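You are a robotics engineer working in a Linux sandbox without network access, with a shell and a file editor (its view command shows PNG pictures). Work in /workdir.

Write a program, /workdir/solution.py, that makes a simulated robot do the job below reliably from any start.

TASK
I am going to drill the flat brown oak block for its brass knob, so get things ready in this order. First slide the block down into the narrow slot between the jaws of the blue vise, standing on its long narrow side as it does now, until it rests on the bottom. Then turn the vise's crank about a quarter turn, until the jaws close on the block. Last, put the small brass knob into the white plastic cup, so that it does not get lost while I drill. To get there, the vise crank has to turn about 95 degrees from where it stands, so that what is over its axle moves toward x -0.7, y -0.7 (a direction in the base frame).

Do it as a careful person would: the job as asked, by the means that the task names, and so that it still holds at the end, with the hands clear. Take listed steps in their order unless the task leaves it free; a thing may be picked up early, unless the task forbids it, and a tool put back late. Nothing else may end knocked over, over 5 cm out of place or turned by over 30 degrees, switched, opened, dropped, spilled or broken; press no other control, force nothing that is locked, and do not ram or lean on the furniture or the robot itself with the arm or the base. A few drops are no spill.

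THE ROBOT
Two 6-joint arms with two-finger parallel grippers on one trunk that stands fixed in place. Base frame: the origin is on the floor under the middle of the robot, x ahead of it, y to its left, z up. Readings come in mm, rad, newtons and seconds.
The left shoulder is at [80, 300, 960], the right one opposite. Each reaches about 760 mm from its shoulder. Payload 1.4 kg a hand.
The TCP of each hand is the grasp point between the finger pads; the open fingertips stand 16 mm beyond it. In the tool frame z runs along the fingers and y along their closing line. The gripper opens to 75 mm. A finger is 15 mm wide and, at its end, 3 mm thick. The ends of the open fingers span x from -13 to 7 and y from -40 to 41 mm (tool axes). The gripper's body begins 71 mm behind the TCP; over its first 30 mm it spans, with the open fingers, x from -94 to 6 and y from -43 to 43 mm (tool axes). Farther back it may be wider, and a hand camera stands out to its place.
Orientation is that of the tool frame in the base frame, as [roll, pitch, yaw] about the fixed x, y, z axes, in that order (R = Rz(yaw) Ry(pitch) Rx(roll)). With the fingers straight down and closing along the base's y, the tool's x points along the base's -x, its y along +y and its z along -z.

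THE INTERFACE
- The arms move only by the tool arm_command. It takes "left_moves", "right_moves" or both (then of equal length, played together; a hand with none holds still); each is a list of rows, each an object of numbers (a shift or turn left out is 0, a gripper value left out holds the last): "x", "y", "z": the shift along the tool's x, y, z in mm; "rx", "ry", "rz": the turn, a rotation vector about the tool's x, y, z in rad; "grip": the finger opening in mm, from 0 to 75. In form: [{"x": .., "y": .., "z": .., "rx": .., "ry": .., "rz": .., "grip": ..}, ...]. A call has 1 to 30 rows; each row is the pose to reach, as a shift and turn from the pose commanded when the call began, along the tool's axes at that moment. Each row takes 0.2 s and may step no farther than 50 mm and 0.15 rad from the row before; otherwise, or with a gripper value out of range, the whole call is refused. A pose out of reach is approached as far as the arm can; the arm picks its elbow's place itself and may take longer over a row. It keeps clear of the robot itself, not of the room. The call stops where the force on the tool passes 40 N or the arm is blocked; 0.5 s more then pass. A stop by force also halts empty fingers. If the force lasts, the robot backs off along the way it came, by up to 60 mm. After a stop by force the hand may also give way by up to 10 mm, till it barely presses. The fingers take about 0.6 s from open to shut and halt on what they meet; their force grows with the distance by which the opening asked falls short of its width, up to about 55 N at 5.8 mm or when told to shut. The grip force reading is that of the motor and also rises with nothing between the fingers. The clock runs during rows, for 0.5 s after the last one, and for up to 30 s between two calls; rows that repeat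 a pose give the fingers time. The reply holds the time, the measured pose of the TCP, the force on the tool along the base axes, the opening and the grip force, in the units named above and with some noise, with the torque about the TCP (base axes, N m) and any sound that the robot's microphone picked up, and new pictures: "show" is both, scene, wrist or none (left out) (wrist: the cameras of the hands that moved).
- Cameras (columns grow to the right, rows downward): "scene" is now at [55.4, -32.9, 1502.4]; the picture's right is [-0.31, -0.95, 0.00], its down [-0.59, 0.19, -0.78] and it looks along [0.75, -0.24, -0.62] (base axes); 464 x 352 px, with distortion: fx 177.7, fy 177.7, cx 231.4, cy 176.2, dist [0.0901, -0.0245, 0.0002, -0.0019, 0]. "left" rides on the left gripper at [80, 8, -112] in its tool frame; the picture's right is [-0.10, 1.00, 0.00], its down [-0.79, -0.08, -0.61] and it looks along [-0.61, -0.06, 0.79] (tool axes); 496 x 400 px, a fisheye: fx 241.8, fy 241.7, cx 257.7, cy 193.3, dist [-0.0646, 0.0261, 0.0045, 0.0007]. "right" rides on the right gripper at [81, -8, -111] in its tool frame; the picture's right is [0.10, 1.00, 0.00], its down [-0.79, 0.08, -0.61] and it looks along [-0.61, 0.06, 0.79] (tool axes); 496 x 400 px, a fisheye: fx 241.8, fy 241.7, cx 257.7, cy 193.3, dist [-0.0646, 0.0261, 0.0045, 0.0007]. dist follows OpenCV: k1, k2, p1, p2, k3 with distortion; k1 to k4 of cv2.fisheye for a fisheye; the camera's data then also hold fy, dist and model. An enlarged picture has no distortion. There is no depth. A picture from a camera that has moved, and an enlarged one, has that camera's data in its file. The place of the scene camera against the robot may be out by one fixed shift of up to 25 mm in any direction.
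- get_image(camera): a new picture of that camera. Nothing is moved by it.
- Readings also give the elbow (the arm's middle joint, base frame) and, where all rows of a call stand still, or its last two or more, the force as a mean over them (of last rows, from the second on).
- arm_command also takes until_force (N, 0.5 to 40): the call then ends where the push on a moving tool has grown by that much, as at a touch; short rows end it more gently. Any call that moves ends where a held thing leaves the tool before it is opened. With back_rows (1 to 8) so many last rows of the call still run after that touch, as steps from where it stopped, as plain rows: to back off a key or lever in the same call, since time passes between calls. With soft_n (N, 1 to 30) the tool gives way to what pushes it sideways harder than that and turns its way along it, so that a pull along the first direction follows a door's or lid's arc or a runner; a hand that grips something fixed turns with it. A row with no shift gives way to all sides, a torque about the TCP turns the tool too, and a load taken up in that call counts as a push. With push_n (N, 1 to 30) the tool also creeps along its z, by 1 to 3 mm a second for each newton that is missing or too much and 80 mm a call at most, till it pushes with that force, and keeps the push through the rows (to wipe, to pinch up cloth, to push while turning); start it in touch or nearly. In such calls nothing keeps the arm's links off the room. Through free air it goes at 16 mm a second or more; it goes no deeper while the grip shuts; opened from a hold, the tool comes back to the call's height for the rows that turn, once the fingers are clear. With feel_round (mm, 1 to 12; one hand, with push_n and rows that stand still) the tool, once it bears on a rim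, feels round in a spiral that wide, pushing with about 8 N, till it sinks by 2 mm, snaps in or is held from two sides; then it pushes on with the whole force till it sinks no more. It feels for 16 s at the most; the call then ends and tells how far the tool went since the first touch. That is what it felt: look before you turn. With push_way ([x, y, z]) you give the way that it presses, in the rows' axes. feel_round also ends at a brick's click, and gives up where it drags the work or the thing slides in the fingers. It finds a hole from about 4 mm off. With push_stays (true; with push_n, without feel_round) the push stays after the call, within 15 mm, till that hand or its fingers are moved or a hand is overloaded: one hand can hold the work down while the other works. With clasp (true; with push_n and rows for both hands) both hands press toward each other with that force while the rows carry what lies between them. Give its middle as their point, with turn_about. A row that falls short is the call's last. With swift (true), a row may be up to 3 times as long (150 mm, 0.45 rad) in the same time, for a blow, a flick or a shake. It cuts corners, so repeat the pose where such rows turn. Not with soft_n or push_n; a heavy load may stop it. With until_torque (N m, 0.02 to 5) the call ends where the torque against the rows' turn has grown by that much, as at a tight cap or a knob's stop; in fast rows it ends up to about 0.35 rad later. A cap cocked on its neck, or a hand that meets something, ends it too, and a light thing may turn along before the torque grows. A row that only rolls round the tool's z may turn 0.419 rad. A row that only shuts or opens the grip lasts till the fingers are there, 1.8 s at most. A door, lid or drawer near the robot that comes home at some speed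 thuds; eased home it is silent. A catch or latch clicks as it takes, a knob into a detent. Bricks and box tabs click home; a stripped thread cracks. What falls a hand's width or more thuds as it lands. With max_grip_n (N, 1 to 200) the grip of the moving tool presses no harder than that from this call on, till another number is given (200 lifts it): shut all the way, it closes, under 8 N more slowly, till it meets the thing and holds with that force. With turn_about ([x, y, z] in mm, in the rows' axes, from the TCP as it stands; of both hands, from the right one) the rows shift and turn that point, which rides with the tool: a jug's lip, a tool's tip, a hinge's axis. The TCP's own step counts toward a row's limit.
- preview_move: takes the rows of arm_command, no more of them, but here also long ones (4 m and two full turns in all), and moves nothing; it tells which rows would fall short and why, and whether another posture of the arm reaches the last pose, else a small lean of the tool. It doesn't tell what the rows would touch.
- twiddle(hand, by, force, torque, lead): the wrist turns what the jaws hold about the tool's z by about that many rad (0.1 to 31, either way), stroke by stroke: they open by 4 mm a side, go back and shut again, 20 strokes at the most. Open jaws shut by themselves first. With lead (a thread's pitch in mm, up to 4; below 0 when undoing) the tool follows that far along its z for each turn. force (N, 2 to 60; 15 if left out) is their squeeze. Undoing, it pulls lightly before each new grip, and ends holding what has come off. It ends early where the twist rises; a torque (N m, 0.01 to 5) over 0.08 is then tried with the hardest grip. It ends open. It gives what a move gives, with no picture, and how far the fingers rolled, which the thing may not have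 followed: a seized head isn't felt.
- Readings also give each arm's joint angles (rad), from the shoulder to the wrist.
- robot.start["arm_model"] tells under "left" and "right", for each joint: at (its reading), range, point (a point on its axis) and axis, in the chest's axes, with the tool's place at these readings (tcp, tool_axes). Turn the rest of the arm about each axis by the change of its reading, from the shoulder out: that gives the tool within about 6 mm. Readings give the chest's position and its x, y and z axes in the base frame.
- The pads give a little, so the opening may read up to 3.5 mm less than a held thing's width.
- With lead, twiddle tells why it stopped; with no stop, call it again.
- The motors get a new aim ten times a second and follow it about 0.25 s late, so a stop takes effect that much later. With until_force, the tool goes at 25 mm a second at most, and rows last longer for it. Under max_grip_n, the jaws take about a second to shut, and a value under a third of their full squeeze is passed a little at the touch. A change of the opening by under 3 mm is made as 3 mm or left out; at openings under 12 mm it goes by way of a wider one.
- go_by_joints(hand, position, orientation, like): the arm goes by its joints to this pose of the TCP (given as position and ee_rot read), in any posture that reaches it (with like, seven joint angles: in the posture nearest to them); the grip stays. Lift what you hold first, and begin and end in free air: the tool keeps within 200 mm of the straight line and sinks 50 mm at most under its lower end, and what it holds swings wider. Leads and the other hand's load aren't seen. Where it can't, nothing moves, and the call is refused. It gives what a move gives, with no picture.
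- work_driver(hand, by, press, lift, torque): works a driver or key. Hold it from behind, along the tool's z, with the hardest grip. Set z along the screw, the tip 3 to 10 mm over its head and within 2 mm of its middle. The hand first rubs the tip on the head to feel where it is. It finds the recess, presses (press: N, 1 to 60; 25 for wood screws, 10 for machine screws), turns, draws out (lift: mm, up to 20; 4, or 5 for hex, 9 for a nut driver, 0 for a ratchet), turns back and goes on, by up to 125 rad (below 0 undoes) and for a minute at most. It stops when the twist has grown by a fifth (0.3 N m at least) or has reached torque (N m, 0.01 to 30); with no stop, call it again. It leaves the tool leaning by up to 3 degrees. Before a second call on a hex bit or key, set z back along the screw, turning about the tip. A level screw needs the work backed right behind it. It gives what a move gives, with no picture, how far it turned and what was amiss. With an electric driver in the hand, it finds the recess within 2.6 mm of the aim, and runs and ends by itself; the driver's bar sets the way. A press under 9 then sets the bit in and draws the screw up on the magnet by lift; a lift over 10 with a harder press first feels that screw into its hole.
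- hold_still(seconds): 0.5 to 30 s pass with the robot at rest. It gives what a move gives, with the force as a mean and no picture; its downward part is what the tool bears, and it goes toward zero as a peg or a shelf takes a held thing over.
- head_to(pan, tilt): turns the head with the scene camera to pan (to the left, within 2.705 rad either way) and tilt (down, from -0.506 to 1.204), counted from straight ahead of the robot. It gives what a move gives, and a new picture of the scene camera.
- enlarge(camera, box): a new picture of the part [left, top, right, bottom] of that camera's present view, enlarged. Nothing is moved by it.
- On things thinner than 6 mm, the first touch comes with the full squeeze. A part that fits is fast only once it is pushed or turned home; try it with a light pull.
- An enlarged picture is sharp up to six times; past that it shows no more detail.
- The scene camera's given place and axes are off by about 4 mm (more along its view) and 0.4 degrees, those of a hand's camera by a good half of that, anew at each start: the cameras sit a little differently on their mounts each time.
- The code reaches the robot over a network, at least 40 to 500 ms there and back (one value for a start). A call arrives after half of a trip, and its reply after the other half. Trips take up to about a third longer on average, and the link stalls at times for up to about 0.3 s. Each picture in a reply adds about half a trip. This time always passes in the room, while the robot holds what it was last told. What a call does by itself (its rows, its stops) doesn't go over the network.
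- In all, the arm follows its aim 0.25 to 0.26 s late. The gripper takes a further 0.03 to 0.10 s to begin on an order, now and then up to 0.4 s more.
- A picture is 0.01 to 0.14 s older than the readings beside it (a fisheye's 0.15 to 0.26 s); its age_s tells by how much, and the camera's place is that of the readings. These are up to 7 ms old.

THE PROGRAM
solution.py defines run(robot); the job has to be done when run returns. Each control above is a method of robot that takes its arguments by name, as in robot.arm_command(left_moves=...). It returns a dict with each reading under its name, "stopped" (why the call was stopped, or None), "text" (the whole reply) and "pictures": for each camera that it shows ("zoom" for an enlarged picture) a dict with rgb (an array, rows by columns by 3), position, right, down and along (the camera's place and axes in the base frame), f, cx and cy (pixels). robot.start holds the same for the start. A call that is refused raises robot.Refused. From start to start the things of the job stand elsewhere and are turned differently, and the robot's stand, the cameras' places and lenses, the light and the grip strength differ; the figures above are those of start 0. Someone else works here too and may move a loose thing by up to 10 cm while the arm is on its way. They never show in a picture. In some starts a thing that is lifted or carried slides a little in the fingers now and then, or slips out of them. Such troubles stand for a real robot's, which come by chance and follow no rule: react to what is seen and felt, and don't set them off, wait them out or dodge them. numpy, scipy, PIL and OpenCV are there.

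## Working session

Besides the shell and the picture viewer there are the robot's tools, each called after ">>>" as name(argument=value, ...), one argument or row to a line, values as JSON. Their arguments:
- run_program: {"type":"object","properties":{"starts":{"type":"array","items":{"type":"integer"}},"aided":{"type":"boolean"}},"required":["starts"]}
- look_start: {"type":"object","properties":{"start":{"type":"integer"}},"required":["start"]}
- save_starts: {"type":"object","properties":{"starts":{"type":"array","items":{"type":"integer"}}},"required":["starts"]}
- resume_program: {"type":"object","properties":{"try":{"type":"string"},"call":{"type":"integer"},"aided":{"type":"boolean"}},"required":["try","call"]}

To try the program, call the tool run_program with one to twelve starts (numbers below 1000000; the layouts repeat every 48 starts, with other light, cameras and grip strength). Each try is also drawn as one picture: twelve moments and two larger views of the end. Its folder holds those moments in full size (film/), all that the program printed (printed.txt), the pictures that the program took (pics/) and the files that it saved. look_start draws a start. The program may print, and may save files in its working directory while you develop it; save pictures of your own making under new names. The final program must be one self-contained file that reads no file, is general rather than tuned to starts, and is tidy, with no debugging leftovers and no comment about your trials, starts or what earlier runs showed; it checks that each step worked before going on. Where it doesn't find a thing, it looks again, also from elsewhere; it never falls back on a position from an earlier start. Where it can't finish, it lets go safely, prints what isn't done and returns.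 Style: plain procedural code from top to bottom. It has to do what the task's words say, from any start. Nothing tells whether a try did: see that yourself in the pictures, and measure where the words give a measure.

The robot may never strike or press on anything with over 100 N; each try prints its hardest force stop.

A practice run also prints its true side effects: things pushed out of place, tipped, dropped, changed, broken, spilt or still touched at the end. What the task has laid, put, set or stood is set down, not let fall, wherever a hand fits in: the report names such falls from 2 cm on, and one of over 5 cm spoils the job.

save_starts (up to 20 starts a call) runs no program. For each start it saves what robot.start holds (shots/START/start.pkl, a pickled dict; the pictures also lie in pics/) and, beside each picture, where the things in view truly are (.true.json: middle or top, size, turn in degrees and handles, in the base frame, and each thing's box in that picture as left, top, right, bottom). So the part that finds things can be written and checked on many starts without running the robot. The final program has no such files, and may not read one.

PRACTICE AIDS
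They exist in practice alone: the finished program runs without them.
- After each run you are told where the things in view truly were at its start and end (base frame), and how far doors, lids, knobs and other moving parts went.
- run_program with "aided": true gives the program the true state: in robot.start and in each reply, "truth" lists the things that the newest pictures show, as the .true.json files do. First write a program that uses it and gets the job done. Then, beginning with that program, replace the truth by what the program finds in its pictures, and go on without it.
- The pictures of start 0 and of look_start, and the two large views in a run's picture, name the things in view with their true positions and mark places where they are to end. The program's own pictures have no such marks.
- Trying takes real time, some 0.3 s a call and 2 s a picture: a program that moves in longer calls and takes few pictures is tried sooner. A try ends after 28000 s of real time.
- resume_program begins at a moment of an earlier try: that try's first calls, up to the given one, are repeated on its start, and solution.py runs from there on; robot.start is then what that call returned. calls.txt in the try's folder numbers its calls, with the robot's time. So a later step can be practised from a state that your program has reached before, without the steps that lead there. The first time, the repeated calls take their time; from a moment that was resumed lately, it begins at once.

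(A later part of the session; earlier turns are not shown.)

```bash
cd /workdir && cat src/e_arm.py
```

```text
# ---------------------------------------------------------------- the arms

SIDE = {"left": 1, "right": -1}
JOINT_LOW = np.array([-2.57, -1.52, 0.25, -1.52, 0.1, -2.04])
JOINT_HIGH = np.array([3.0, 2.04, 3.04, 1.52, 3.04, 2.04])
JOINT_FRICTION = np.array([4, 10, 11, 8, 6, 5]) / 1000
JOINT_STIFFNESS = np.array([80, 80, 80, 10, 10, 10])
WRIST = np.array([-44, 0, -166.3])
UPPER_ARM, FOREARM = 264, 252.3

# For each arm: error is how far the hand truly lies from its reading (a shift, and a turn about the wrist);
# lag is how far each joint rests from its command apart from friction; way is the side friction holds it on.
arms = {hand: dict(error=np.zeros(6), lag=np.zeros(6), way=np.zeros(6), held=None) for hand in SIDE}


def chain(hand, q):
    """The places of elbow, end of the forearm and wrist, and the tool's pose, at these joint angles."""
    side = SIDE[hand]
    plane = shift(60, 300 * side, 960) @ turn(-side * q[0] * Z)
    slopes = np.array([np.pi / 2 - q[1], 1.811 - q[1] - q[2], np.pi / 2 - q[1] - q[2] - q[3]])
    links = np.c_[np.cos(slopes), np.zeros(3), np.sin(slopes)] * [[UPPER_ARM], [FOREARM], [74]]
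    places = 20 * X + np.cumsum(links, axis=0)
    wrist = turn(-(slopes[2] + np.pi / 2) * Y) @ turn(side * (q[4] - np.pi / 2) * X) @ turn(side * q[5] * Z)
    return apply(plane, places), plane @ shift(places[2]) @ wrist @ turn(np.pi * Y) @ shift(-WRIST)


def read_joints(hand, pose):
    """The joint angles at which the tool reads this pose, and how much reach is left there in mm."""
    side = SIDE[hand]
    wrist = apply(pose, WRIST) - (60, 300 * side, 960)
    local = turn(-heading(wrist) * Z) @ pose
    slope, swing = np.arctan2(local[2, 2], local[0, 2]), np.arcsin(np.clip(local[1, 2], -1, 1))
    roll = heading((turn(-swing * X) @ turn((slope + np.pi / 2) * Y) @ local @ turn(np.pi * Y))[:3, 0])
    out, up = np.hypot(*wrist[:2]) - 20 - 74 * np.cos(slope), wrist[2] - 74 * np.sin(slope)
    bend = np.arccos(np.clip((out ** 2 + up ** 2 - UPPER_ARM ** 2 - FOREARM ** 2) / (2 * UPPER_ARM * FOREARM), -1, 1))
    lean = np.pi / 2 - np.arctan2(up, out) - np.arctan2(FOREARM * np.sin(bend), UPPER_ARM + FOREARM * np.cos(bend))
    elbow = bend + 1.811 - np.pi / 2
    q = np.array([-side * heading(wrist), lean, elbow, wrap(np.pi / 2 - lean - elbow - slope),
                  np.pi / 2 + side * swing, side * roll])
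    room = np.delete(np.minimum(q - JOINT_LOW, JOINT_HIGH - q), 2).min()
    return q, min(UPPER_ARM + FOREARM - np.hypot(out, up), 150 * room)


def with_error(pose, error):
    return shift(error[:3]) @ turned(pose, error[3:], WRIST)


def joints_for(hand, pose):
    """Like read_joints, for the pose that the tool is truly to have."""
    return read_joints(hand, with_error(pose, -arms[hand]["error"]))


def tool_at(hand, q):
    return with_error(chain(hand, q)[1], arms[hand]["error"])


def tool_pose(hand):
    return tool_at(hand, arms[hand]["q"])


def note(reply):
    for hand, arm in arms.items():
        arm["read"] = shift(reply[hand + "_position"]) @ turn(Rotation.from_euler("xyz", reply[hand + "_ee_rot"]).as_rotvec())
        arm["q"] = np.delete(reply[hand + "_joint angles"], 2)
        arm["opening"] = reply[hand + "_gripper_width"]
        arm["force"] = np.array(reply[hand + "_contact_force"])
    return reply


def row_of(step):
    return dict(zip(("x", "y", "z", "rx", "ry", "rz"), np.r_[step[:3, 3], turn_of(step)].tolist()))


def force_lag(hand, q, point, force):
    """How far the joints have to be commanded ahead for a point of the tool to exert a force."""
    here = apply(chain(hand, q)[1], point)
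    levers = np.array([apply(chain(hand, q + 1e-4 * axis)[1], point) - here for axis in np.eye(6)]) / 1e-4
    return levers @ force / 1000 / JOINT_STIFFNESS


def send(robot, hand, commands, **options):
    """Command joint angles one after another. Raises Trouble if the robot stops on the way."""
    arm = arms[hand]
    poses = [arm["command"]]
    for q in commands:
        start, end = poses[-1], chain(hand, np.clip(q, JOINT_LOW, JOINT_HIGH))[1]
        rows = int(max(norm((end - start)[:3, 3]) / 45, norm(turn_of(inv(start) @ end)) / 0.14)) + 1
        poses += [between(start, end, (row + 1) / rows) for row in range(rows)]
    for first in range(1, len(poses), 30):
        batch = poses[first:first + 30]
        rows = [row_of(inv(arm["command"]) @ pose) for pose in batch]
        stopped = note(robot.arm_command(**{hand + "_moves": rows}, **options))["stopped"]
        arm["command"] = arm["read"] if stopped else batch[-1]
        if stopped:
            arm["lag"], arm["way"] = np.zeros(6), np.zeros(6)
            raise Trouble(stopped)


def follow(robot, hand, path, free=True, **options):
    """Move through joint angles, commanding ahead for load and friction. In free air the lag is learnt anew."""
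    arm = arms[hand]
    commands = []
    for step, q in zip(np.diff([arm["q"]] + list(path), axis=0), path):
        arm["way"] = np.clip(arm["way"] + step / 0.003, -1, 1)
        commands.append(np.clip(q + arm["lag"] + JOINT_FRICTION * arm["way"], JOINT_LOW, JOINT_HIGH))
    send(robot, hand, commands, **options)
    if free:
        arm["lag"] = np.clip(commands[-1] - arm["q"] - JOINT_FRICTION * arm["way"], -0.1, 0.1)


def move(robot, hand, goal, step=25, within=3.0, tries=2, free=True, **options):
    """Take the tool straight to a pose, and correct until it reads within so many mm of it."""
    for _ in range(tries):
        start = tool_pose(hand)
        rows = int(max(norm((goal - start)[:3, 3]), 250 * norm(turn_of(inv(start) @ goal))) / step) + 1
        path = [joints_for(hand, between(start, goal, (row + 1) / rows)) for row in range(rows)]
        if path[-1][1] < -6:
            raise Trouble("a pose is out of the arm's reach")
        follow(robot, hand, [q for q, _ in path], free, **options)
        miss = inv(goal) @ tool_pose(hand)
        if max(norm(miss[:3, 3]), 80 * norm(turn_of(miss))) < within:
            break


def set_grip(robot, hand, opening, **options):
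    arm = arms[hand]
    if note(robot.arm_command(**{hand + "_moves": [{"grip": float(opening)}]}, **options))["stopped"]:
        arm["command"] = arm["read"]
    return arm["opening"]


# ---------------------------------------------------------------- keeping clear

def hand_balls(hand, opening):
    """Balls (x, y, z, radius) that enclose fingers, gripper and camera."""
    finger = [(-3, 1, 10, 7), (-5, 3, -4, 11), (-7, 6, -24, 13), (-26, 6, -24, 13),
              (-8, 9, -48, 15), (-42, 9, -44, 15), (-76, 9, -54, 16)]
    balls = [(x, side * (opening / 2 + y), z, r) for x, y, z, r in finger for side in (-1, 1)]
    balls += [(x, y, -82, 19) for x in (-11, -44, -77) for y in (-42, 0, 42)]
    balls += [(-44, 0, -130, 42), (-44, 0, -170, 45), (-95, 0, -125, 24), (20, 0, -125, 12), (50, 0, -125, 12)]
    return np.array(balls + [(82, 8 * SIDE[hand], -117, 16)], float)


def obstacles(apart=()):
    """Boxes (inverse pose, low corner, high corner) round the furniture and the things that are known."""
    top = BENCH_IN_VISE
    fixed = [((BENCH_EDGE, -1200, top - 42), (700, 120, top)), ((-15, -1200, -900), (700, 120, top)),
             ((270, -1200, top), (700, 120, top + 230)), ((-130, 135, -900), (700, 700, top + 15)),
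             ((-61, -55, 7), (61, 55, JAW_TOP)), ((-69, -34, -58), (134, 34, 29)),
             ((0, -72, top), (156, 72, top + 18)), ((-173, -11, -39), (-60, 11, -17))]
    boxes = [(inv(world["vise"]), low, high) for low, high in fixed]
    loose = {"crank": [((-224, -11, 64), (-158, 11, 86)), ((-170, -6, 0), (-157, 6, 70))],
             "block": [(-BLOCK_HALF, BLOCK_HALF)], "knob": [((-15, -15, -14), (15, 15, 14))],
             "cup": [((-42, -24, -50), (42, 24, 50)), ((-24, -42, -50), (24, 42, 50)), ((-34, -34, -50), (34, 34, 50))]}
    boxes += [(inv(world[name]), low, high) for name in loose if name in world and name not in apart
              for low, high in loose[name]]
    return [np.array(part, float) for part in zip(*boxes)]


def gap(points, boxes):
    """Each point's distance from the nearest box."""
    poses, low, high = boxes
    local = points @ poses[:, :3, :3].transpose(0, 2, 1) + poses[:, None, :3, 3]
    return norm(np.maximum(np.maximum(low[:, None] - local, local - high[:, None]), 0), axis=2).min(axis=0)


def clearance(hand, q, boxes, opening=75, fingers=True):
    """How far hand and forearm stay from the boxes at these joint angles."""
    places, pose = chain(hand, q)
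    balls = hand_balls(hand, opening)[0 if fingers else 14:]
    links = np.vstack([np.linspace(places[0], places[1], 4), places[1:].mean(axis=0)]) + arms[hand]["error"][:3]
    points = np.vstack([apply(with_error(pose, arms[hand]["error"]), balls[:, :3]), links])
    return (gap(points, boxes) - np.r_[balls[:, 3], np.full(len(links), 45)]).min()


def leeway(hand, poses, boxes, **hand_state):
    """The least of clearance and spare reach over some poses."""
    least = np.inf
    for pose in poses:
        q, spare = joints_for(hand, pose)
        least = min(least, spare if spare < 0 else min(spare, clearance(hand, q, boxes, **hand_state)))
    return least


def travel(robot, hand, goal):
    """Go to joint angles by a way that is raised as far as it takes to pass well clear of everything."""
    start, boxes = arms[hand]["q"], obstacles()
    ways = []
    for rise in (0, 0.08, 0.16, 0.26, 0.38):
        lift = np.array([0, -rise, 0, rise, 0, 0])
        stops = [start, start + lift, goal + lift, goal] if rise else [start, goal]
        path = np.vstack([np.linspace(a, b, int(np.abs((b - a) * (1.5, 1.3, 1, 0.7, 0.7, 0.6)).max() / 0.075) + 2)[1:]
                          for a, b in zip(stops, stops[1:])])
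        room = np.array([clearance(hand, q, boxes) for q in path])
        ways.append((np.maximum(45 - room, 0).max() + 0.1 * np.maximum(45 - room, 0).sum() + 10 * rise, path))
    follow(robot, hand, min(ways, key=lambda way: way[0])[1])


def park_pose(hand):
    return shift(230, 520 * SIDE[hand], 1050) @ tool(0.9 * SIDE[hand], 0.3)


def park(robot, hand):
    goal = read_joints(hand, park_pose(hand))[0]
    if np.abs(goal - arms[hand]["q"]).max() > 0.1:
        travel(robot, hand, goal)


def raise_and_park_both(robot):
    note(robot.start)
    rises = {hand + "_moves": [row_of(shift(arm["read"][2, :3] * rise)) for rise in (40, 80, 120, 150)]
             for hand, arm in arms.items()}
    robot.arm_command(**rises)
    for hand, arm in arms.items():
        arm["command"] = park_pose(hand)
        angles = Rotation.from_matrix(arm["command"][:3, :3]).as_euler("xyz")
        if note(robot.go_by_joints(hand=hand, position=arm["command"][:3, 3].tolist(), orientation=angles.tolist()))["stopped"]:
            arm["command"] = arm["read"]


# ---------------------------------------------------------------- looking with a hand's camera

BENCH_TOP = [box(COVER, (BENCH_EDGE, -1000, BENCH_IN_VISE - 40), (600, 110, BENCH_IN_VISE - 1))]


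def sight(robot, hand, name, first=False, overhead=False):
    """Fit a thing and the vise in the hand's picture, and with overhead in the head camera's too.

    This corrects the hand's error and the thing's pose, or how it sits in the hand if it is held.
    Returns the thing's support in the hand's picture; with little support nothing is changed.
    """
    arm = arms[hand]
    held = arm["held"] is not None and arm["held"][0] == name
    views = [view_of(robot.get_image(camera=hand)["pictures"][hand])]
    mount, read = inv(arm["read"]) @ views[0]["pose"], chain(hand, arm["q"])[1]
    if overhead:
        views.append(close_up(robot, [tool_pose(hand)[:3, 3], world["vise"][:3, 3] + 30 * Z], 75))
    others = [key for key in SHAPES if key in world and key not in (name, "vise", "crank")]
    shapes = [SHAPES[name], VISE, hand_shape(arm["opening"]), BENCH_TOP] + [covering(SHAPES[key]) for key in others]
    fixed = [world[key] for key in others]
    if arm["held"] is not None and not held:
        shapes.append(covering(SHAPES[arm["held"][0]]))

    def layout(x):
        pose = with_error(read, arm["error"] + x[:6])
        if held:
            thing = pose @ twist(x[6:]) @ arm["held"][1]
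        elif name == "crank":
            thing = shift(x[6:9]) @ world[name] @ turn(x[9] * X)
        else:
            thing = shift(x[6:9]) @ turned(world[name], x[9] * Z)
        carried = [pose @ arm["held"][1]] if arm["held"] is not None and not held else []
        return [pose @ mount] + [view["pose"] for view in views[1:]], [thing, world["vise"], pose, world["vise"]] + fixed + carried

    spread = [14, 14, 14, 0.05, 0.05, 0.05] if first else [4, 4, 4, 0.015, 0.015, 0.015]
    spread += [4, 1.5, 4, 0.025, 0.08, 0.025] if held else [0.7, 0.7, 0.7, 0.03] if name == "crank" else [3, 3, 1.5, 0.03]
    x, support = fit(views, shapes, layout, spread, blurs=(8, 4) if first else (5,))
    if support[0, 0] > 0.45:
        poses = layout(x)[1]
        arm["error"] = arm["error"] + x[:6]
        if held:
            arm["held"] = name, inv(poses[2]) @ poses[0]
        else:
            world[name] = poses[0]
    return support[0, 0]


def must_see(robot, hand, name, **options):
    if sight(robot, hand, name, **options) <= 0.45 and sight(robot, hand, name, **dict(options, first=True)) <= 0.45:
        raise Trouble(f"the {name} is not where it was")
```

```bash
cd /workdir && cat src/f_block.py src/z_run.py hooks.py
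```

```text
# ---------------------------------------------------------------- the block

END_GRIP = shift(-44, 0, 30)
BLOCK_WEIGHT = 1.5


def standing(block):
    return abs(block[2, 2]) > 0.95


def ends_of(block):
    """The standing block's two level frames, x along its length."""
    return [shift(block[:3, 3]) @ turn((heading(block[:3, 0]) + half) * Z) for half in (0, np.pi)]


def in_slot(short, height, across=0.0):
    """The block's pose so far short of the slot's middle and so high over its floor."""
    return world["vise"] @ shift(across, -short, BLOCK_HALF[2] + height) @ turn(np.pi / 2 * Z)


def slot_grip():
    """The tool's pose on the block with which the arm reaches the slot: level, on the top strip of the near end."""
    grips = [END_GRIP @ tool(0, rad(pitch)) for pitch in (88, 92, 96, 100)]
    return max(grips, key=lambda grip: min(joints_for("right", in_slot(5, 0) @ grip)[1], 16))


def approach_of(grip):
    """Poses relative to the block on the way to a grip: two to look from, and the grip."""
    if grip[2, 2] > -0.2:
        return [shift(-85, 0, 35) @ grip, shift(-45, 0, 3) @ grip, grip]
    return [shift(0, 0, 55) @ grip @ shift(0, 0, -45), shift(0, 0, 20) @ grip @ shift(0, 0, -30), grip]


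def opening_for(grip):
    return min(75, 58 + 40 * abs(heading(grip[:3, 2])))


def grip_leeway(block, grip):
    poses = [block @ pose for pose in approach_of(grip)] + [shift(25 * Z) @ block @ grip]
    return leeway("right", poses, obstacles(["block"]), opening=opening_for(grip))


def block_corners(block):
    return apply(block, [(x, y, -20) for x in (-50, -25, 0, 25, 50) for y in (-15, 15)])


def turning_plan():
    """A slanting grip on the block's top, and where to set it down so that the level grip fits."""
    vise, level, boxes = world["vise"], slot_grip(), obstacles(["block"])
    grips = []
    for end, askew, pitch, back in itertools.product(ends_of(world["block"]), rad((0, 10, -10, 20, -20, 30, -30)),
                                                     rad((20, 30, 40, 48, 55, 62)), (0, 12, 25, 38)):
        grip = shift(-back, 0, 22) @ tool(askew, pitch)
        if joints_for("right", end @ grip)[1] > 5:
            rating = min(grip_leeway(end, grip), 20) - 30 * abs(askew) - 0.05 * back
            grips.append((rating, end, grip, shift(-back, 0, 22) @ tool(0, pitch)))
    if not grips or max(grip[0] for grip in grips) < -10:
        raise Trouble("the block can't be gripped where it stands")
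    _, end, grip, square = max(grips, key=lambda grip: grip[0])
    here = inv(vise) @ end
    places = []
    for along, yaw in itertools.product(np.arange(-380, -140, 20), rad((-10, 5, 20, 35, 45))):
        place = vise @ shift(30, along, here[2, 3]) @ turn(yaw * Z)
        way = [shift(20 * Z) @ between(end, place, share) for share in (0.25, 0.5, 0.75)] + [place]
        room = min(grip_leeway(place, level), grip_leeway(place, square) + 5, leeway("right", [pose @ square for pose in way], boxes) + 10,
                   min(gap(block_corners(pose), [part[4:] for part in boxes]).min() for pose in way))
        places.append((min(room, 25) - 0.03 * abs(along - here[1, 3]) - 4 * norm(turn_of(inv(end) @ place)), place))
    return end, grip, max(places, key=lambda place: place[0])[1]


def take_block(robot, end, grip):
    """Close the right hand on the standing block, looking at it on the way there."""
    arm = arms["right"]
    world["block"] = end
    far, near, _ = approach_of(grip)
    set_grip(robot, "right", opening_for(grip))
    travel(robot, "right", joints_for("right", end @ far)[0])
    must_see(robot, "right", "block", first=True)
    move(robot, "right", world["block"] @ near)
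    must_see(robot, "right", "block")
    for _ in range(3):
        move(robot, "right", world["block"] @ grip, step=12, within=1.5, tries=3)
        must_see(robot, "right", "block")
        if norm((inv(world["block"] @ grip) @ tool_pose("right"))[:3, 3]) < 2.5:
            break
    if not 26 < set_grip(robot, "right", 0, max_grip_n=200) < 33:
        raise Trouble("the fingers did not close on the block's faces")
    pose, block = tool_pose("right"), world.pop("block")
    seat = inv(pose) @ turned(block, wrap(heading(pose[:3, 1]) - heading(block[:3, 1])) * Z)
    seat[1, 3] = 0
    arm["held"] = "block", seat
    bear(BLOCK_WEIGHT)


def bear(weight):
    """Allow for the right hand taking up, or being relieved of, the weight of what it holds."""
    arm = arms["right"]
    arm["lag"] = arm["lag"] + force_lag("right", arm["q"], arm["held"][1][:3, 3], weight * Z)


def held_pose():
    return tool_pose("right") @ arms["right"]["held"][1]


def carry(robot, goal, **options):
    move(robot, "right", goal @ inv(arms["right"]["held"][1]), **options)


def let_go(robot, opening=55):
    arm = arms["right"]
    name, pose = arm["held"][0], held_pose()
    set_grip(robot, "right", opening)
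    arm["held"], world[name] = None, pose


def set_down(robot, place):
    """Lower the held block onto its place until that bears it."""
    carry(robot, shift(5 * Z) @ place, step=8, within=2)
    bear(-BLOCK_WEIGHT)
    carry(robot, shift(-3 * Z) @ place, step=3, tries=1, free=False)


def turn_block(robot):
    end, grip, place = turning_plan()
    take_block(robot, end, grip)
    carry(robot, shift(20 * Z) @ ends_of(held_pose())[0], step=10, tries=1)
    carry(robot, shift(20 * Z) @ place, step=18, tries=1)
    must_see(robot, "right", "block", overhead=True)
    set_down(robot, place)
    let_go(robot)
    move(robot, "right", shift(50 * Z) @ tool_pose("right") @ shift(0, 0, -45), step=15, tries=1)


def nearest_reach(least, height):
    """How far short of the slot's middle the held block has to stay at this height."""
    grip = inv(arms["right"]["held"][1])
    return next((short for short in range(least, 80, 2) if joints_for("right", in_slot(short, height, 2) @ grip)[1] > 4), 80)


def align_in_slot(robot, least, height, across, within):
    for _ in range(4):
        goal = in_slot(nearest_reach(least, height), height, across)
        carry(robot, goal, step=10, within=within / 2)
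        must_see(robot, "right", "block", overhead=True)
        corners = apply(inv(goal) @ held_pose(), [(x, 0, -BLOCK_HALF[2]) for x in (-50, 50)])
        if np.abs(corners[:, 1]).max() < within:
            return
    if np.abs(corners[:, 1]).max() > 2 * within:
        raise Trouble("the block can't be lined up with the slot")


def slide_into_slot(robot):
    start = ends_of(held_pose())[0]
    over = in_slot(110, JAW_TOP + 14)
    carry(robot, shift(0, 0, 40) @ start, step=12, tries=1)
    carry(robot, shift(0, 0, over[2, 3] - start[2, 3]) @ start, step=20, tries=1)
    carry(robot, over, step=20)
    must_see(robot, "right", "block", first=True, overhead=True)
    align_in_slot(robot, 35, JAW_TOP + 10, 0, 2.5)
    align_in_slot(robot, 20, 40, 0, 3)
    align_in_slot(robot, 0, 12, 2, 3)
    short = nearest_reach(0, 0)
    set_down(robot, in_slot(short, 0, 4))
    carry(robot, in_slot(short, -3, 8), step=3, tries=1, free=False)
    must_see(robot, "right", "block", overhead=True)
    let_go(robot)
    move(robot, "right", shift(12 * Z) @ tool_pose("right") @ shift(0, 0, -15), step=8, tries=1)
    move(robot, "right", shift(25 * Z) @ tool_pose("right") @ shift(0, 0, -70), tries=1)


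def block_into_vise(robot):
    for _ in range(4):
        if not find_on_bench(robot, "block"):
            raise Trouble("the block is not to be seen")
        grip = slot_grip()
        end = max(ends_of(world["block"]), key=lambda end: grip_leeway(end, grip))
        if grip_leeway(end, grip) > 15:
            take_block(robot, end, grip)
            slide_into_slot(robot)
            park(robot, "right")
            return
        turn_block(robot)
        park(robot, "right")


def survey(robot):
    find_vise(robot)
    view = close_up(robot, apply(world["vise"], [(-190, -90, -110), (-190, 90, 60)]), 50)
    support, angle = crank_in(view, rad(np.arange(-180, 180, 30)))
    if support < 0.6:
        raise Trouble("the crank is not to be seen")
    world["crank"] = crank_pose(world["vise"], angle)
    for name in ("cup", "knob"):
        find_on_bench(robot, name)


def run(robot):
    raise_and_park_both(robot)
    survey(robot)
    block_into_vise(robot)

# ---- DEV HOOKS
import time as _time, traceback as _tb
np.set_printoptions(suppress=True,precision=1,linewidth=200)
TR={}; NOW=[0]; NC=[0]; LAST={}
class Spy:
    def __init__(s,r): s.r=r; s.start=r.start; s.Refused=r.Refused; s.take(r.start)
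    def take(s,x):
        t=x.get('truth')
        if t:
            for y in (t.get('things',t) if isinstance(t,dict) else t): TR[y['name']]=dict(y,t=x.get('t',NOW[0]))
        NOW[0]=x.get('t',NOW[0])
        if x.get('stopped'): P('STOP',x['stopped'][:110])
        return x
    def __getattr__(s,k):
        def f(**a): NC[0]+=1; return s.take(getattr(s.r,k)(**a))
        return f
LOG=[]
def P(*a):
    LOG.append('%5.1f c%d '%(NOW[0],NC[0])+' '.join(str(x) for x in a)); open('log.txt','a').write(LOG[-1]+'\n')
def tv():
    t=TR['vise jaws']; v=np.array(t['top'],float)
    for c in [(731.3,-66.4),(731.3,4.3),(695.9,-31.1),(766.6,39.6)]:
        if norm(v[:2]-c)<2: v[:2]=c
    return shift(v)@turn(rad(t['yaw']+90)*Z)
KEY={'block':'oak block','knob':'cabinet knob','cup':'oil measuring cup'}
def belief(name):
    h=arms['right']['held']; p=held_pose() if h and h[0]==name else world.get(name)
    if p is None: return '-'
    q=inv(world['vise'])@p
    if name=='crank': return 'angle %.1f'%np.degrees(turn_of(q)[0])+(' true %s jaw %s'%(TR['vise crank']['now'],TR.get('vise jaw',{}).get('now')) if 'vise crank' in TR else '')
    s='%s'%q[:3,3]+(' yaw %.1f tilt %.1f'%(np.degrees(wrap(heading(q[:3,0])-np.pi/2,np.pi)),np.degrees(np.arccos(min(1,abs(q[2,2]))))) if name=='block' else '')
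    t=TR.get(KEY[name])
    if t and 'vise jaws' in TR:
        s+=' | true %s'%apply(inv(tv()),t['centre'])+(' yaw %.0f tilt %.0f'%(np.degrees(wrap(rad(t['yaw'])-heading(tv()[:3,1]),np.pi)),t.get('tilt',0)) if name=='block' else '')+(' old' if NOW[0]-t['t']>1.5 else '')
    return s
def draw(v,shapes,poses,cam):
    im=np.asarray(v['rgb'])[:,:,::-1].copy(); m=outline(v,shapes,inv(cam)@np.array(poses),5)
    if len(m['body']):
        o,g=edge_offsets(v,m,2.5)
        for u,k in zip(m['pixel'],g&(abs(o)<2)): cv2.circle(im,(int(round(u[0]*4)),int(round(u[1]*4))),4,(0,255,0) if k else (0,0,255),-1,cv2.LINE_AA,2)
    return im
_fit=fit
def fit(views,shapes,layout,*a,**k):
    x,s=_fit(views,shapes,layout,*a,**k); LAST.update(views=views,shapes=shapes,lay=layout(x),x=x,s=s); return x,s
def snap(tag):
    for i,(v,c) in enumerate(zip(LAST['views'],LAST['lay'][0])): cv2.imwrite('o%03d_%s%d.png'%(NC[0],tag,i),draw(v,LAST['shapes'],LAST['lay'][1],c))
def hook(name,after=None,before=None):
    if name not in globals(): return
    g=globals()[name]
    def f(*a,**k):
        if before: before(*a,**k)
        try: r=g(*a,**k)
        except Trouble as e:
            if not getattr(e,'told',0): P('TROUBLE in',name,str(e)[:80]); e.told=1
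            raise
        if after: after(r,*a,**k)
        return r
    globals()[name]=f
def _sight(r,robot,hand,name,**k):
    e=arms[hand]['error']; P('sight',name,'sup',' '.join('%.2f'%x for x in LAST['s'][:,:2].ravel()),'d',LAST['x'][:3],'err',e[:3],np.degrees(e[3:]),belief(name)); snap(name)
def _move(r,robot,hand,goal,**k):
    m=tool_pose(hand); P('  move',apply(inv(world['vise']),goal[:3,3]).round(),'miss',inv(world['vise'])[:3,:3]@(m-goal)[:3,3],'%.1f'%np.degrees(norm(turn_of(inv(m)@goal))),'lag',(1000*arms[hand]['lag']).round(),'F',arms[hand]['force'].round())
hook('sight',_sight); hook('move',_move)
hook('find_on_bench',lambda r,robot,name:P('find',name,r,belief(name)))
hook('set_grip',lambda r,robot,hand,o,**k:P('grip',o,'->',r))
hook('travel',lambda r,robot,hand,q:P('travel',hand,(1000*(q-arms[hand]['q'])).round()))
hook('turning_plan',lambda r:P('plan askew %.0f pitch %.0f back %.0f to'%(np.degrees(heading(r[1][:3,2])),np.degrees(np.arccos(-r[1][2,2])),-r[1][0,3]),(inv(world['vise'])@r[2])[:3,3]))
hook('let_go',lambda r,*a,**k:P('released'))
for _n in ('take_block','slide_into_slot','block_into_vise','survey','turn_crank','knob_into_cup'): hook(_n)
_run=run
def run(robot):
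    robot=Spy(robot)
    try: _run(robot)
    except Exception: P(_tb.format_exc()[-900:]); print(LOG[-1][-300:])
    P('end'); print('t %.0f calls %d'%(NOW[0],NC[0]),'; '.join(l for l in LOG if 'TROUBLE' in l or 'STOP' in l)[:500])
```

```bash
cd /workdir && ls runs | tr '\n' ' '; echo; cat lib.py sub.py lay.py; wc -l e1[0-4].py; cat e12.py
```

```text
002_start1 004_start0 005_start24 005_start3 006_start24 006_start3 007_start12 008_start12 009_start9 010_start9 011_start9 012_start9 013_start9 014_start9 015_start0 015_start1 015_start3 015_start9 016_start9 017_start0 017_start1 017_start2 017_start3 017_start5 017_start6 017_start8 017_start9 018_start9 019_start48 019_start49 019_start50 019_start51 019_start52 019_start53 019_start54 019_start55 019_start56 019_start58 019_start59 019_start72 020_start0 020_start9 
import glob,json,time,sys
exec(''.join(open(f).read() for f in sorted(glob.glob('/workdir/src/[a-z]_*.py'))))
def load(f):
    c=json.load(open(f.replace('.png','.json')))
    c['rgb']=cv2.imread(f)[:,:,::-1].copy(); return view_of(c)
def draw(v,shapes,poses,cam=None,sc=1,im=None,col=None):
    if im is None: im=cv2.resize(np.asarray(v['rgb'])[:,:,::-1],None,fx=sc,fy=sc,interpolation=cv2.INTER_CUBIC)
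    m=outline(v,shapes,inv(v['pose'] if cam is None else cam)@np.array(poses),4/sc**.5)
    if len(m['body']):
      o,g=edge_offsets(v,m,2)
      for u,k in zip(m['pixel'],g&(abs(o)<1.8)): cv2.circle(im,(int(round(((u[0]+.5)*sc-.5)*4)),int(round(((u[1]+.5)*sc-.5)*4))),4,col or ((0,255,0) if k else (0,0,255)),-1,cv2.LINE_AA,2)
    return im
def tile(ims,cols):
    H=max(i.shape[0] for i in ims); W=max(i.shape[1] for i in ims)
    M=np.zeros((H*((len(ims)+cols-1)//cols),W*min(cols,len(ims)),3),np.uint8)
    for k,i in enumerate(ims): M[k//cols*H:k//cols*H+i.shape[0],k%cols*W:k%cols*W+i.shape[1]]=i
    return M
def tvise(T):
    v=np.array(T['vise jaws']['top'],float)
    for c in [(731.3,-66.4),(731.3,4.3),(695.9,-31.1),(766.6,39.6),(564,270)]:
        if norm(v[:2]-c)<2: v[:2]=c
    return shift(v)@turn(rad(T['vise jaws']['yaw']+90)*Z)
np.set_printoptions(suppress=True,precision=1,linewidth=170)
def sub(f,a,b):
    f='/workdir/src/'+f if '/' not in f else f
    s=open(f).read(); assert s.count(a)==1,(s.count(a),a); open(f,'w').write(s.replace(a,b))
import json,numpy as np
def things(s):
    T={}
    for c in ['scene','left','right']:
        for t in json.load(open(f'shots/{s}/pics/000_{c}.true.json'))['things']: T.setdefault(t['name'],t)
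    return T
def vise(T):
    v=np.array(T['vise jaws']['top']); y=np.radians(T['vise jaws']['yaw']+90); n=np.array([np.cos(y),np.sin(y),0]); return v,n,np.cross([0,0,1],n)
if __name__=='__main__':
  for s in range(36):
    T=things(s)
    if 'vise jaws' not in T: print(s,list(T)); continue
    v,n,a=vise(T); f=lambda k:'(%4d,%4d)'%((T[k]['centre']-v)@n,(T[k]['centre']-v)@a) if k in T else '    -     '
    b=T.get('oak block'); ny=np.degrees(np.arctan2(n[1],n[0]))
    az=lambda k:'%4d/%3d'%(np.hypot(T[k]['centre'][0]-60,T[k]['centre'][1]+300),np.degrees(np.arctan2(T[k]['centre'][1]+300,T[k]['centre'][0]-60))) if k in T else '   -    '
    print('%2d'%s,v[:2].astype(int),'blk',f('oak block'),az('oak block'),'yaw %4d rel n %4d'%((b['yaw']+90)%180-90,(b['yaw']-ny+90)%180-90) if b else '','knob',f('cabinet knob'),az('cabinet knob'),'cup',f('oil measuring cup'),az('oil measuring cup'),' '.join(k[:6]+f(k).replace(' ','') for k in T if k[:4] not in('vise','oak ','cabi','oil ','rag ') and 'centre' in T[k] and T[k]['centre'][2]>870))
  25 e10.py
  25 e11.py
  31 e12.py
  14 e13.py
  13 e14.py
 108 total
KP=np.array([80,80,80,10,10,10.])
def jac(h,q):
    return np.array([(fk(h,q+d*1e-4)[0]-fk(h,q)[0])/1e-4/1000 for d in np.eye(6)]).T
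def rep(*a): pass
VAR={0:(1.0,0),1:(4.0,0),2:(1.0,6),3:(1.0,-6),5:(4.0,6),6:(4.0,-6),7:(1.0,0),8:(0.4,0),9:(8,0),10:(0.4,0),11:(8,0),12:(4,0)}
KEY={(625,-195):0,(638,-119):1,(562,-251):2,(623,-139):3,(580,-168):5,(554,-197):6,(634,-129):7,(642,-95):8,(630,-124):9,(604,-157):10,(645,-181):11,(647,-105):12}
def run(robot):
    gj(robot,'right',[230,-520,1050.],tool(-0.9,0.3))
    gj(robot,'left',[230,520,1050.],tool(0.9,0.3))
    c=robot.head_to(pan=0.,tilt=0.7); T=truth(c); c=c['pictures']['scene']; h='left'
    step,A=VAR[KEY[tuple(int(x) for x in T['oak block']['centre'][:2])]]; print('VAR deg/row',step,'axial',A)
    v=np.array(T['vise jaws']['top']); n=np.array(T['vise crank']['axis']); n/=np.linalg.norm(n); a=np.cross(Z,n)
    P=lambda f,x=-197:v+x*n-28*Z+rot(n,f)@(75*Z)
    Rf=lambda f:rot(n,f-np.radians(25))@tool(np.arctan2(n[1],n[0]),np.radians(75))
    R=Rf(0)
    def show():
        t=truth(zoom(robot,'scene',c,v-80*n,40))
        print('     crank',t['vise crank']['now'],'jaw',t['vise jaw']['now']); return t['vise crank']['now']
    r=gj(robot,h,P(0)-80*R[:,2],R)
    off=np.array([-4,-6,-2.])
    r=settle(robot,h,P(0)+off,R,r=r,n=2)
    r=mv(robot,h,*CMD[h],grip=0); off=pose(r,h)[0]-P(0); g=0; F=4
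    while g<100:
        ps=[]
        for i in range(int(min(28,np.ceil(25/step)))):
            g+=step; f=np.radians(g); q=ik(h,P(f)+off,Rf(f))[0]; t=np.cross(n,rot(n,f)@Z); k=min(1,g/10)
            ps.append(fk(h,q+jac(h,q).T@(k*(F*t+A*n))/KP))
        r=path(robot,h,ps); d=pose(r,h)[0]-off-(v-28*Z); f1=np.arctan2(-d@a,d@Z)
        if r['stopped'] or step>0.5 or g>100: print('aim',round(g),'read',round(np.degrees(f1)),'F',np.round(r['left_contact_force']),r['left_gripper_width'],(r['stopped'] or '')[:60])
        if r['stopped']: break
    r=mv(robot,h,*pose(r,h)); r=mv(robot,h,*CMD[h],grip=45); mv(robot,h,CMD[h][0]-70*CMD[h][1][:,2]); show()
```

```bash
cd /workdir && python3 lay.py; cat t5.py; ls runs/020_* | head -60
```

```text
 0 [731 -66] blk (  16,-166)  574/ 10 yaw   57 rel n  -78 knob (  99,-292)  536/ -4 cup ( 218,-222)  672/ -6 drive (116,-432) valve (286,-532)
 1 [731   4] blk (  21,-152)  605/ 17 yaw   69 rel n  -66 knob (  73,-326)  492/  2 cup ( 202,-248)  639/ -1 drive (115,-456) valve (286,-556)
 2 [731 -66] blk (  11,-250)  504/  5 yaw   38 rel n   83 knob (  16,-375)  419/ -5 cup ( 148,-169)  656/  0 drive (115,-503) valve (286,-603)
 3 [696 -31] blk (  24,-127)  585/ 15 yaw   31 rel n   76 knob (  25,-321)  427/  3 cup ( 120,-298)  510/ -3 drive (115,-463) valve (285,-562)
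 4 [564 270] blk (  26,-171)  663/ 36 yaw  -13 rel n  -13 knob ( 114,-460)  627/ 10 cup (  98,-346)  642/ 20 drive (116,-596)
 5 [696 -31] blk (  14,-178)  536/ 14 yaw   46 rel n  -89 knob ( 130,-337)  492/ -7 cup ( 176,-166)  643/  2 drive (115,-448) valve (286,-548)
 6 [731   4] blk (  16,-267)  504/ 11 yaw   72 rel n  -63 knob (   8,-408)  388/  1 cup ( 189,-333)  572/ -6 drive (115,-603) valve (286,-703)
 7 [731   4] blk (  25,-162)  598/ 16 yaw  -34 rel n   11 knob (  14,-282)  491/ 11 cup ( 142,-302)  558/ -1 drive (115,-581) valve (285,-541)
 8 [731   4] blk (   7,-132)  617/ 19 yaw   42 rel n   87 knob (  47,-246)  538/ 10 cup ( 137,-310)  549/ -1 drive (115,-466) valve (285,-567)
 9 [731   4] blk (  19,-161)  596/ 17 yaw    5 rel n   50 knob ( 100,-333)  506/  0 cup ( 164,-152)  683/  6 drive (115,-468) valve (286,-567)
10 [767  40] blk (  24,-254)  562/ 14 yaw   24 rel n   69 knob (  33,-400)  449/  4 cup ( 217,-364)  607/ -6 drive (115,-584) valve (286,-683)
11 [731 -66] blk (  20,-142)  596/ 11 yaw   89 rel n  -46 knob (  14,-436)  381/-12 cup (  95,-337)  505/ -8 drive (115,-482) valve (286,-581)
12 [731   4] blk (  17,-136)  618/ 18 yaw    5 rel n   50 knob (  67,-360)  464/  0 cup ( 189,-360)  556/ -8 drive (115,-506) valve (285,-606)
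13 [696 -31] blk (  13,-272)  457/  8 yaw   49 rel n  -86 knob     -         -     cup ( 144,-189)  604/  3 drive (115,-500) valve (286,-600)
14 [731   4] blk (  26,-266)  510/ 10 yaw  -31 rel n   14 knob (  16,-407)  395/  0 cup ( 156,-408)  502/-10 drive (115,-603) valve (286,-703)
15 [731   4] blk (  21,-176)  585/ 16 yaw  -90 rel n  -45 knob (  28,-321)  467/  6 cup ( 210,-231)  656/  0 drive (115,-469) valve (285,-569)
16 [731   4] blk (  21,-308)  473/  8 yaw   -6 rel n   39 knob (  18,-384)  412/  2 cup ( 132,-441)  464/-12 drive (115,-601) valve (286,-700)
17 [731 -66] blk (  15,-210)  538/  7 yaw   75 rel n  -60 knob (  53,-439)  414/-15 cup ( 213,-244)  655/ -7 drive (116,-584)
18 [731   4] blk (  16,-168)  589/ 17 yaw   34 rel n   79 knob (  20,-304)  475/  8 cup ( 181,-113)  725/  7 drive (115,-579) valve (286,-539)
19 [767  40] blk (   6,-297)  516/ 14 yaw   45 rel n  -90 knob (  29,-424)  428/  2 cup ( 209,-363)  601/ -6 drive (115,-598) valve (285,-697)
20 [696 -31] blk (  17,-324)  419/  3 yaw   10 rel n   55 knob ( 117,-332)  486/ -5 cup ( 180,-457)  476/-22 drive (115,-586) valve (285,-685)
21 [767  40] blk (  24,-222)  590/ 16 yaw   48 rel n  -87 knob (  14,-412)  426/  5 cup ( 144,-224)  655/  6 drive (115,-497) valve (286,-597)
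22 [696 -31] blk (   5,-147)  559/ 16 yaw   45 rel n  -90 knob (  77,-325)  461/ -1 cup (  94,-207)  558/  5 drive (115,-446) valve (285,-547)
23 [731   4] blk (   6,-202)  554/ 16 yaw   45 rel n  -90 knob (  26,-283)  496/  9 cup ( 115,-230)  592/  5 drive (115,-502) valve (285,-602)
24 [564 270] blk (   6,-291)  581/ 28 yaw  -90 rel n  -90 knob (  19,-401)  549/ 17 cup ( 187,-468)  698/  8 drive (116,-591) sponge(170,51)
25 [731 -66] blk (  16,-207)  541/  8 yaw    7 rel n   52 knob (  13,-423)  388/-11 cup ( 172,-289)  595/ -8 drive (115,-458) valve (286,-557)
26 [564 270] blk (  10,-326)  568/ 25 yaw  -81 rel n  -81 knob (   7,-471)  520/ 10 cup ( 162,-414)  684/ 13 drive (116,-584) sponge(170,51)
27 [696 -31] blk (  23,-224)  502/ 10 yaw   73 rel n  -62 knob (  48,-377)  404/ -4 cup ( 146,-323)  514/ -7 drive (115,-586) valve (285,-685)
28 [731   4] blk (  14,-140)  613/ 18 yaw   68 rel n  -67 knob (  94,-403)  454/ -6 cup ( 176,-174)  674/  4 drive (115,-497) valve (286,-597)
29 [731   4] blk (  14,-193)  567/ 16 yaw   65 rel n  -70 knob (  95,-335)  501/  0 cup ( 197,-235)  644/  0 drive (115,-487) valve (286,-587)
30 [731 -66] blk (  24,-130)  608/ 11 yaw  -71 rel n  -26 knob (  76,-220)  569/  2 cup ( 118,-313)  537/ -7 drive (116,-451) valve (286,-552)
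31 [731   4] blk (  12,-207)  553/ 15 yaw   57 rel n  -78 knob (  90,-336)  497/  0 cup ( 210,-352)  577/ -9 drive (115,-599) valve (285,-700)
32 [731   4] blk (  21,-140)  616/ 17 yaw   81 rel n  -54 knob (  26,-270)  506/ 10 cup ( 185,-234)  637/  0 drive (115,-452) valve (285,-552)
33 [731   4] blk (  24,-354)  438/  4 yaw   76 rel n  -59 knob     -         -     cup ( 125,-216)  610/  5 drive (115,-572) valve (285,-673)
34 [696 -31] blk (   5,-141)  564/ 16 yaw   45 rel n  -90 knob ( 144,-228)  577/  0 cup (  91,-126)  621/ 10 drive (115,-441) valve (285,-541)
35 [731   4] blk (   7,-214)  545/ 15 yaw   28 rel n   73 knob (  70,-395)  441/ -3 cup ( 190,-188)  672/  3 drive (115,-506) valve (285,-605)
from lib import *
from lay import things
for s in range(36):
    T=things(s); world.clear(); V=world['vise']=tvise(T); world['crank']=crank_pose(V,0); b=T['oak block']; world['block']=shift(b['centre'])@turn(rad(b['yaw'])*Z)
    for n,k in (('knob','cabinet knob'),('cup','oil measuring cup')):
        if k in T: world[n]=shift(T[k]['centre'])
    g=slot_grip(); lw=max(grip_leeway(e,g) for e in ends_of(world['block'])); t=time.time()
    print(s,'pitch %.0f'%np.degrees(np.arccos(-g[2,2])),'reach %.0f/%.0f'%(joints_for('right',in_slot(5,0)@g)[1],joints_for('right',in_slot(35,72)@g)[1]),'level %.0f'%lw,end=' ')
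    if lw<=15:
        try:
            e,gr,pl=turning_plan(); r=inv(V)@pl
            print('turn: yaw %.0f askew %.0f pitch %.0f back %.0f lee %.0f'%(np.degrees(heading(e[:3,0])),np.degrees(heading(gr[:3,2])),np.degrees(np.arccos(-gr[2,2])),-gr[0,3],grip_leeway(e,gr)),'from a %.0f to a %.0f rel %.0f level %.0f'%((inv(V)@e)[1,3],r[1,3],np.degrees(heading(r[:3,0])),grip_leeway(pl,g)),'%.1fs'%(time.time()-t),end='')
        except Trouble as x: print(x,end='')
    print()
runs/020_start0:
calls.txt
film
film.png
log.txt
o017_block0.png
o020_block0.png
o024_block0.png
o027_block0.png
o032_block0.png
o032_block1.png
o043_block0.png
o045_block0.png
o047_block0.png
o051_block0.png
o057_block0.png
o057_block1.png
o061_block0.png
o061_block1.png
o065_block0.png
o065_block1.png
o069_block0.png
o069_block1.png
o075_block0.png
o075_block1.png
pics
printed.txt
solution.py

runs/020_start9:
calls.txt
film
film.png
log.txt
o018_block0.png
o021_block0.png
o024_block0.png
o027_block0.png
o034_block0.png
o034_block1.png
o038_block0.png
o038_block1.png
o042_block0.png
o042_block1.png
o046_block0.png
o046_block1.png
o052_block0.png
o052_block1.png
pics
printed.txt
solution.py
```

```bash
cd /workdir && cat runs/020_start9/log.txt; cat runs/020_start9/printed.txt | head -40
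```

```text
  8.4 c10 find cup True [ 162.6 -154.9  -26.6] | true [ 164.  -153.2  -28. ]
  8.4 c12 find knob True [  98.8 -335.5  -63.9] | true [ 100.4 -334.2  -65. ]
  8.4 c14 find block True [  18.  -163.   -40.2] yaw -40.3 tilt 0.0 | true [  19.1 -162.4  -41. ] yaw -40 tilt 0
 13.8 c15 grip 58.0 -> 58.0
 22.1 c17 travel right [ -2.   1. -12.   6.  -6. -11.]
 22.1 c18 sight block sup 0.95 0.85 d [-14.5   8.4  10.3] err [-14.5   8.4  10.3] [-0.3 -1.5 -0.1] [  19.  -163.4  -40.4] yaw -40.1 tilt 0.0 | true [  19.1 -162.4  -41. ] yaw -40 tilt 0
 24.9 c20   move [ -38. -231.   -7.] miss [-1.3 -1.6 -5.7] 0.9 lag [-1. -7. -5.  1.  3.  1.] F [2. 2. 0.]
 24.9 c21 sight block sup 0.98 0.86 d [-1.8  1.5 -0.5] err [-16.2   9.9   9.8] [-0.8 -1.4  0. ] [  19.8 -163.2  -40.2] yaw -40.1 tilt 0.0 | true [  19.1 -162.4  -41. ] yaw -40 tilt 0
 28.1 c23   move [  -9. -197.  -10.] miss [-0.6 -0.2 -1.3] 0.4 lag [ 2.  2. -2.  2.  8. -2.] F [-0. -0.  3.]
 28.1 c24 sight block sup 0.97 0.81 d [-0.1  0.6 -1.1] err [-16.3  10.5   8.7] [-1.  -1.3  0.2] [  20.  -162.8  -40.4] yaw -40.1 tilt 0.0 | true [  19.1 -162.4  -41. ] yaw -40 tilt 0
 30.5 c26   move [  -8. -196.  -10.] miss [ 0.4 -0.  -0.1] 0.3 lag [ 0. -2.  2. -7.  3. -3.] F [ 5.  2. -1.]
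 30.5 c27 sight block sup 0.97 0.83 d [-0.  -0.4 -0.3] err [-16.3  10.1   8.4] [-1.  -1.3  0.2] [  19.8 -163.3  -40.9] yaw -39.9 tilt 0.0 | true [  19.1 -162.4  -41. ] yaw -40 tilt 0
 32.1 c28 grip 0 -> 29.6
 33.7 c29   move [  -8. -197.   29.] miss [ 1.8 -0.6 -0.4] 0.4 lag [  4. -17.  -8. -35.   5.  -2.] F [ 1.  1. -5.]
 35.6 c30   move [  -8. -197.  144.] miss [0.1 0.9 0.3] 0.1 lag [  3. -20.  -3. -37.   3.  -2.] F [-0. -1. -3.]
 39.1 c32   move [   0. -154.  144.] miss [0.4 1.2 1.7] 0.4 lag [ -1. -13.  -3. -42.   5.   3.] F [-5. -1. -2.]
 39.1 c34 sight block sup 0.90 0.80 1.00 0.91 d [-0.4  2.2 -3.4] err [-16.8  12.3   5.1] [-1.  -3.1 -0.1] [   1.8 -106.3  117.1] yaw -0.3 tilt 1.8 | true [   2.8 -106.5  117. ] yaw 0 tilt 2
 43.5 c36   move [ -0. -78. 139.] miss [-1.8  0.  -0.6] 0.5 lag [ -3. -13.  -9. -36.  -1.  -2.] F [-6. -2. -4.]
 43.5 c38 sight block sup 0.78 0.76 0.99 0.92 d [ 1.5 -1.5 -1.6] err [-15.3  10.8   3.5] [-1.  -3.2 -0.6] [  1.4 -35.  106.6] yaw -0.2 tilt 0.6 | true [  1.4 -35.8 107. ] yaw 0 tilt 1
 47.0 c40   move [ -0. -64. 107.] miss [ 0.6 -0.2 -2.1] 0.2 lag [  0. -15.  -7. -43.   1.   0.] F [-9. -4. -2.]
 47.0 c42 sight block sup 0.71 0.66 1.00 0.93 d [ 0.6 -1.   1.3] err [-14.6   9.9   4.8] [-0.8 -2.9 -0.8] [  0.9 -20.2  77.1] yaw 0.1 tilt 0.6 | true [  0.7 -20.9  78. ] yaw 0 tilt 0
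 50.5 c44   move [  3. -44.  79.] miss [-0.2 -0.   0. ] 0.6 lag [ -1.  -7. -14. -39.  -2.   0.] F [ 0. -1.  0.]
 50.5 c46 sight block sup 0.79 0.70 0.98 0.92 d [-0.2 -1.  -0.2] err [-14.9   8.9   4.6] [-0.5 -3.  -0.5] [ 1.9 -1.  47.4] yaw 0.1 tilt 1.0 | true [ 1.4 -0.4 47. ] yaw 0 tilt 1
 53.5 c48   move [  4. -44.  73.] miss [-1.2  1.3 -1.7] 0.4 lag [ -2. -13. -15. -40.  -1.   2.] F [ 2.  1. -1.]
 54.8 c49   move [  4. -44.  65.] miss [0.7 0.3 2.8] 0.2 lag [-2.  1. -5. -2. -1.  1.] F [3. 1. 3.]
 56.0 c50   move [  8. -44.  65.] miss [-1.6  1.2  2.7] 0.2 lag [-2.  1. -5. -2. -1.  1.] F [-15.  -4.  -1.]
 56.0 c52 sight block sup 0.95 0.79 1.00 0.92 d [-0.6  2.2 -2.2] err [-15.5  11.1   2.4] [-0.1 -3.1 -0.1] [ 2.5  3.  39.6] yaw 0.3 tilt 1.4 | true [ 2.1  3.1 40. ] yaw 0 tilt 2
 59.0 c53 grip 55 -> 54.6
 59.0 c53 released
 60.4 c54   move [  2. -57.  80.] miss [ 2.   0.3 -3.8] 0.2 lag [ 0. -9. -2.  3. -1. -1.] F [ 9.  3. -0.]
 61.7 c55   move [   4. -126.   99.] miss [-0.7  0.6  1.6] 0.3 lag [-2. -8. -1.  5. -3.  0.] F [11.  2. -1.]
 67.9 c56 travel right [ 5.  7. -7. -5.  1.  3.]
 67.9 c56 end
t 68 calls 56 
```

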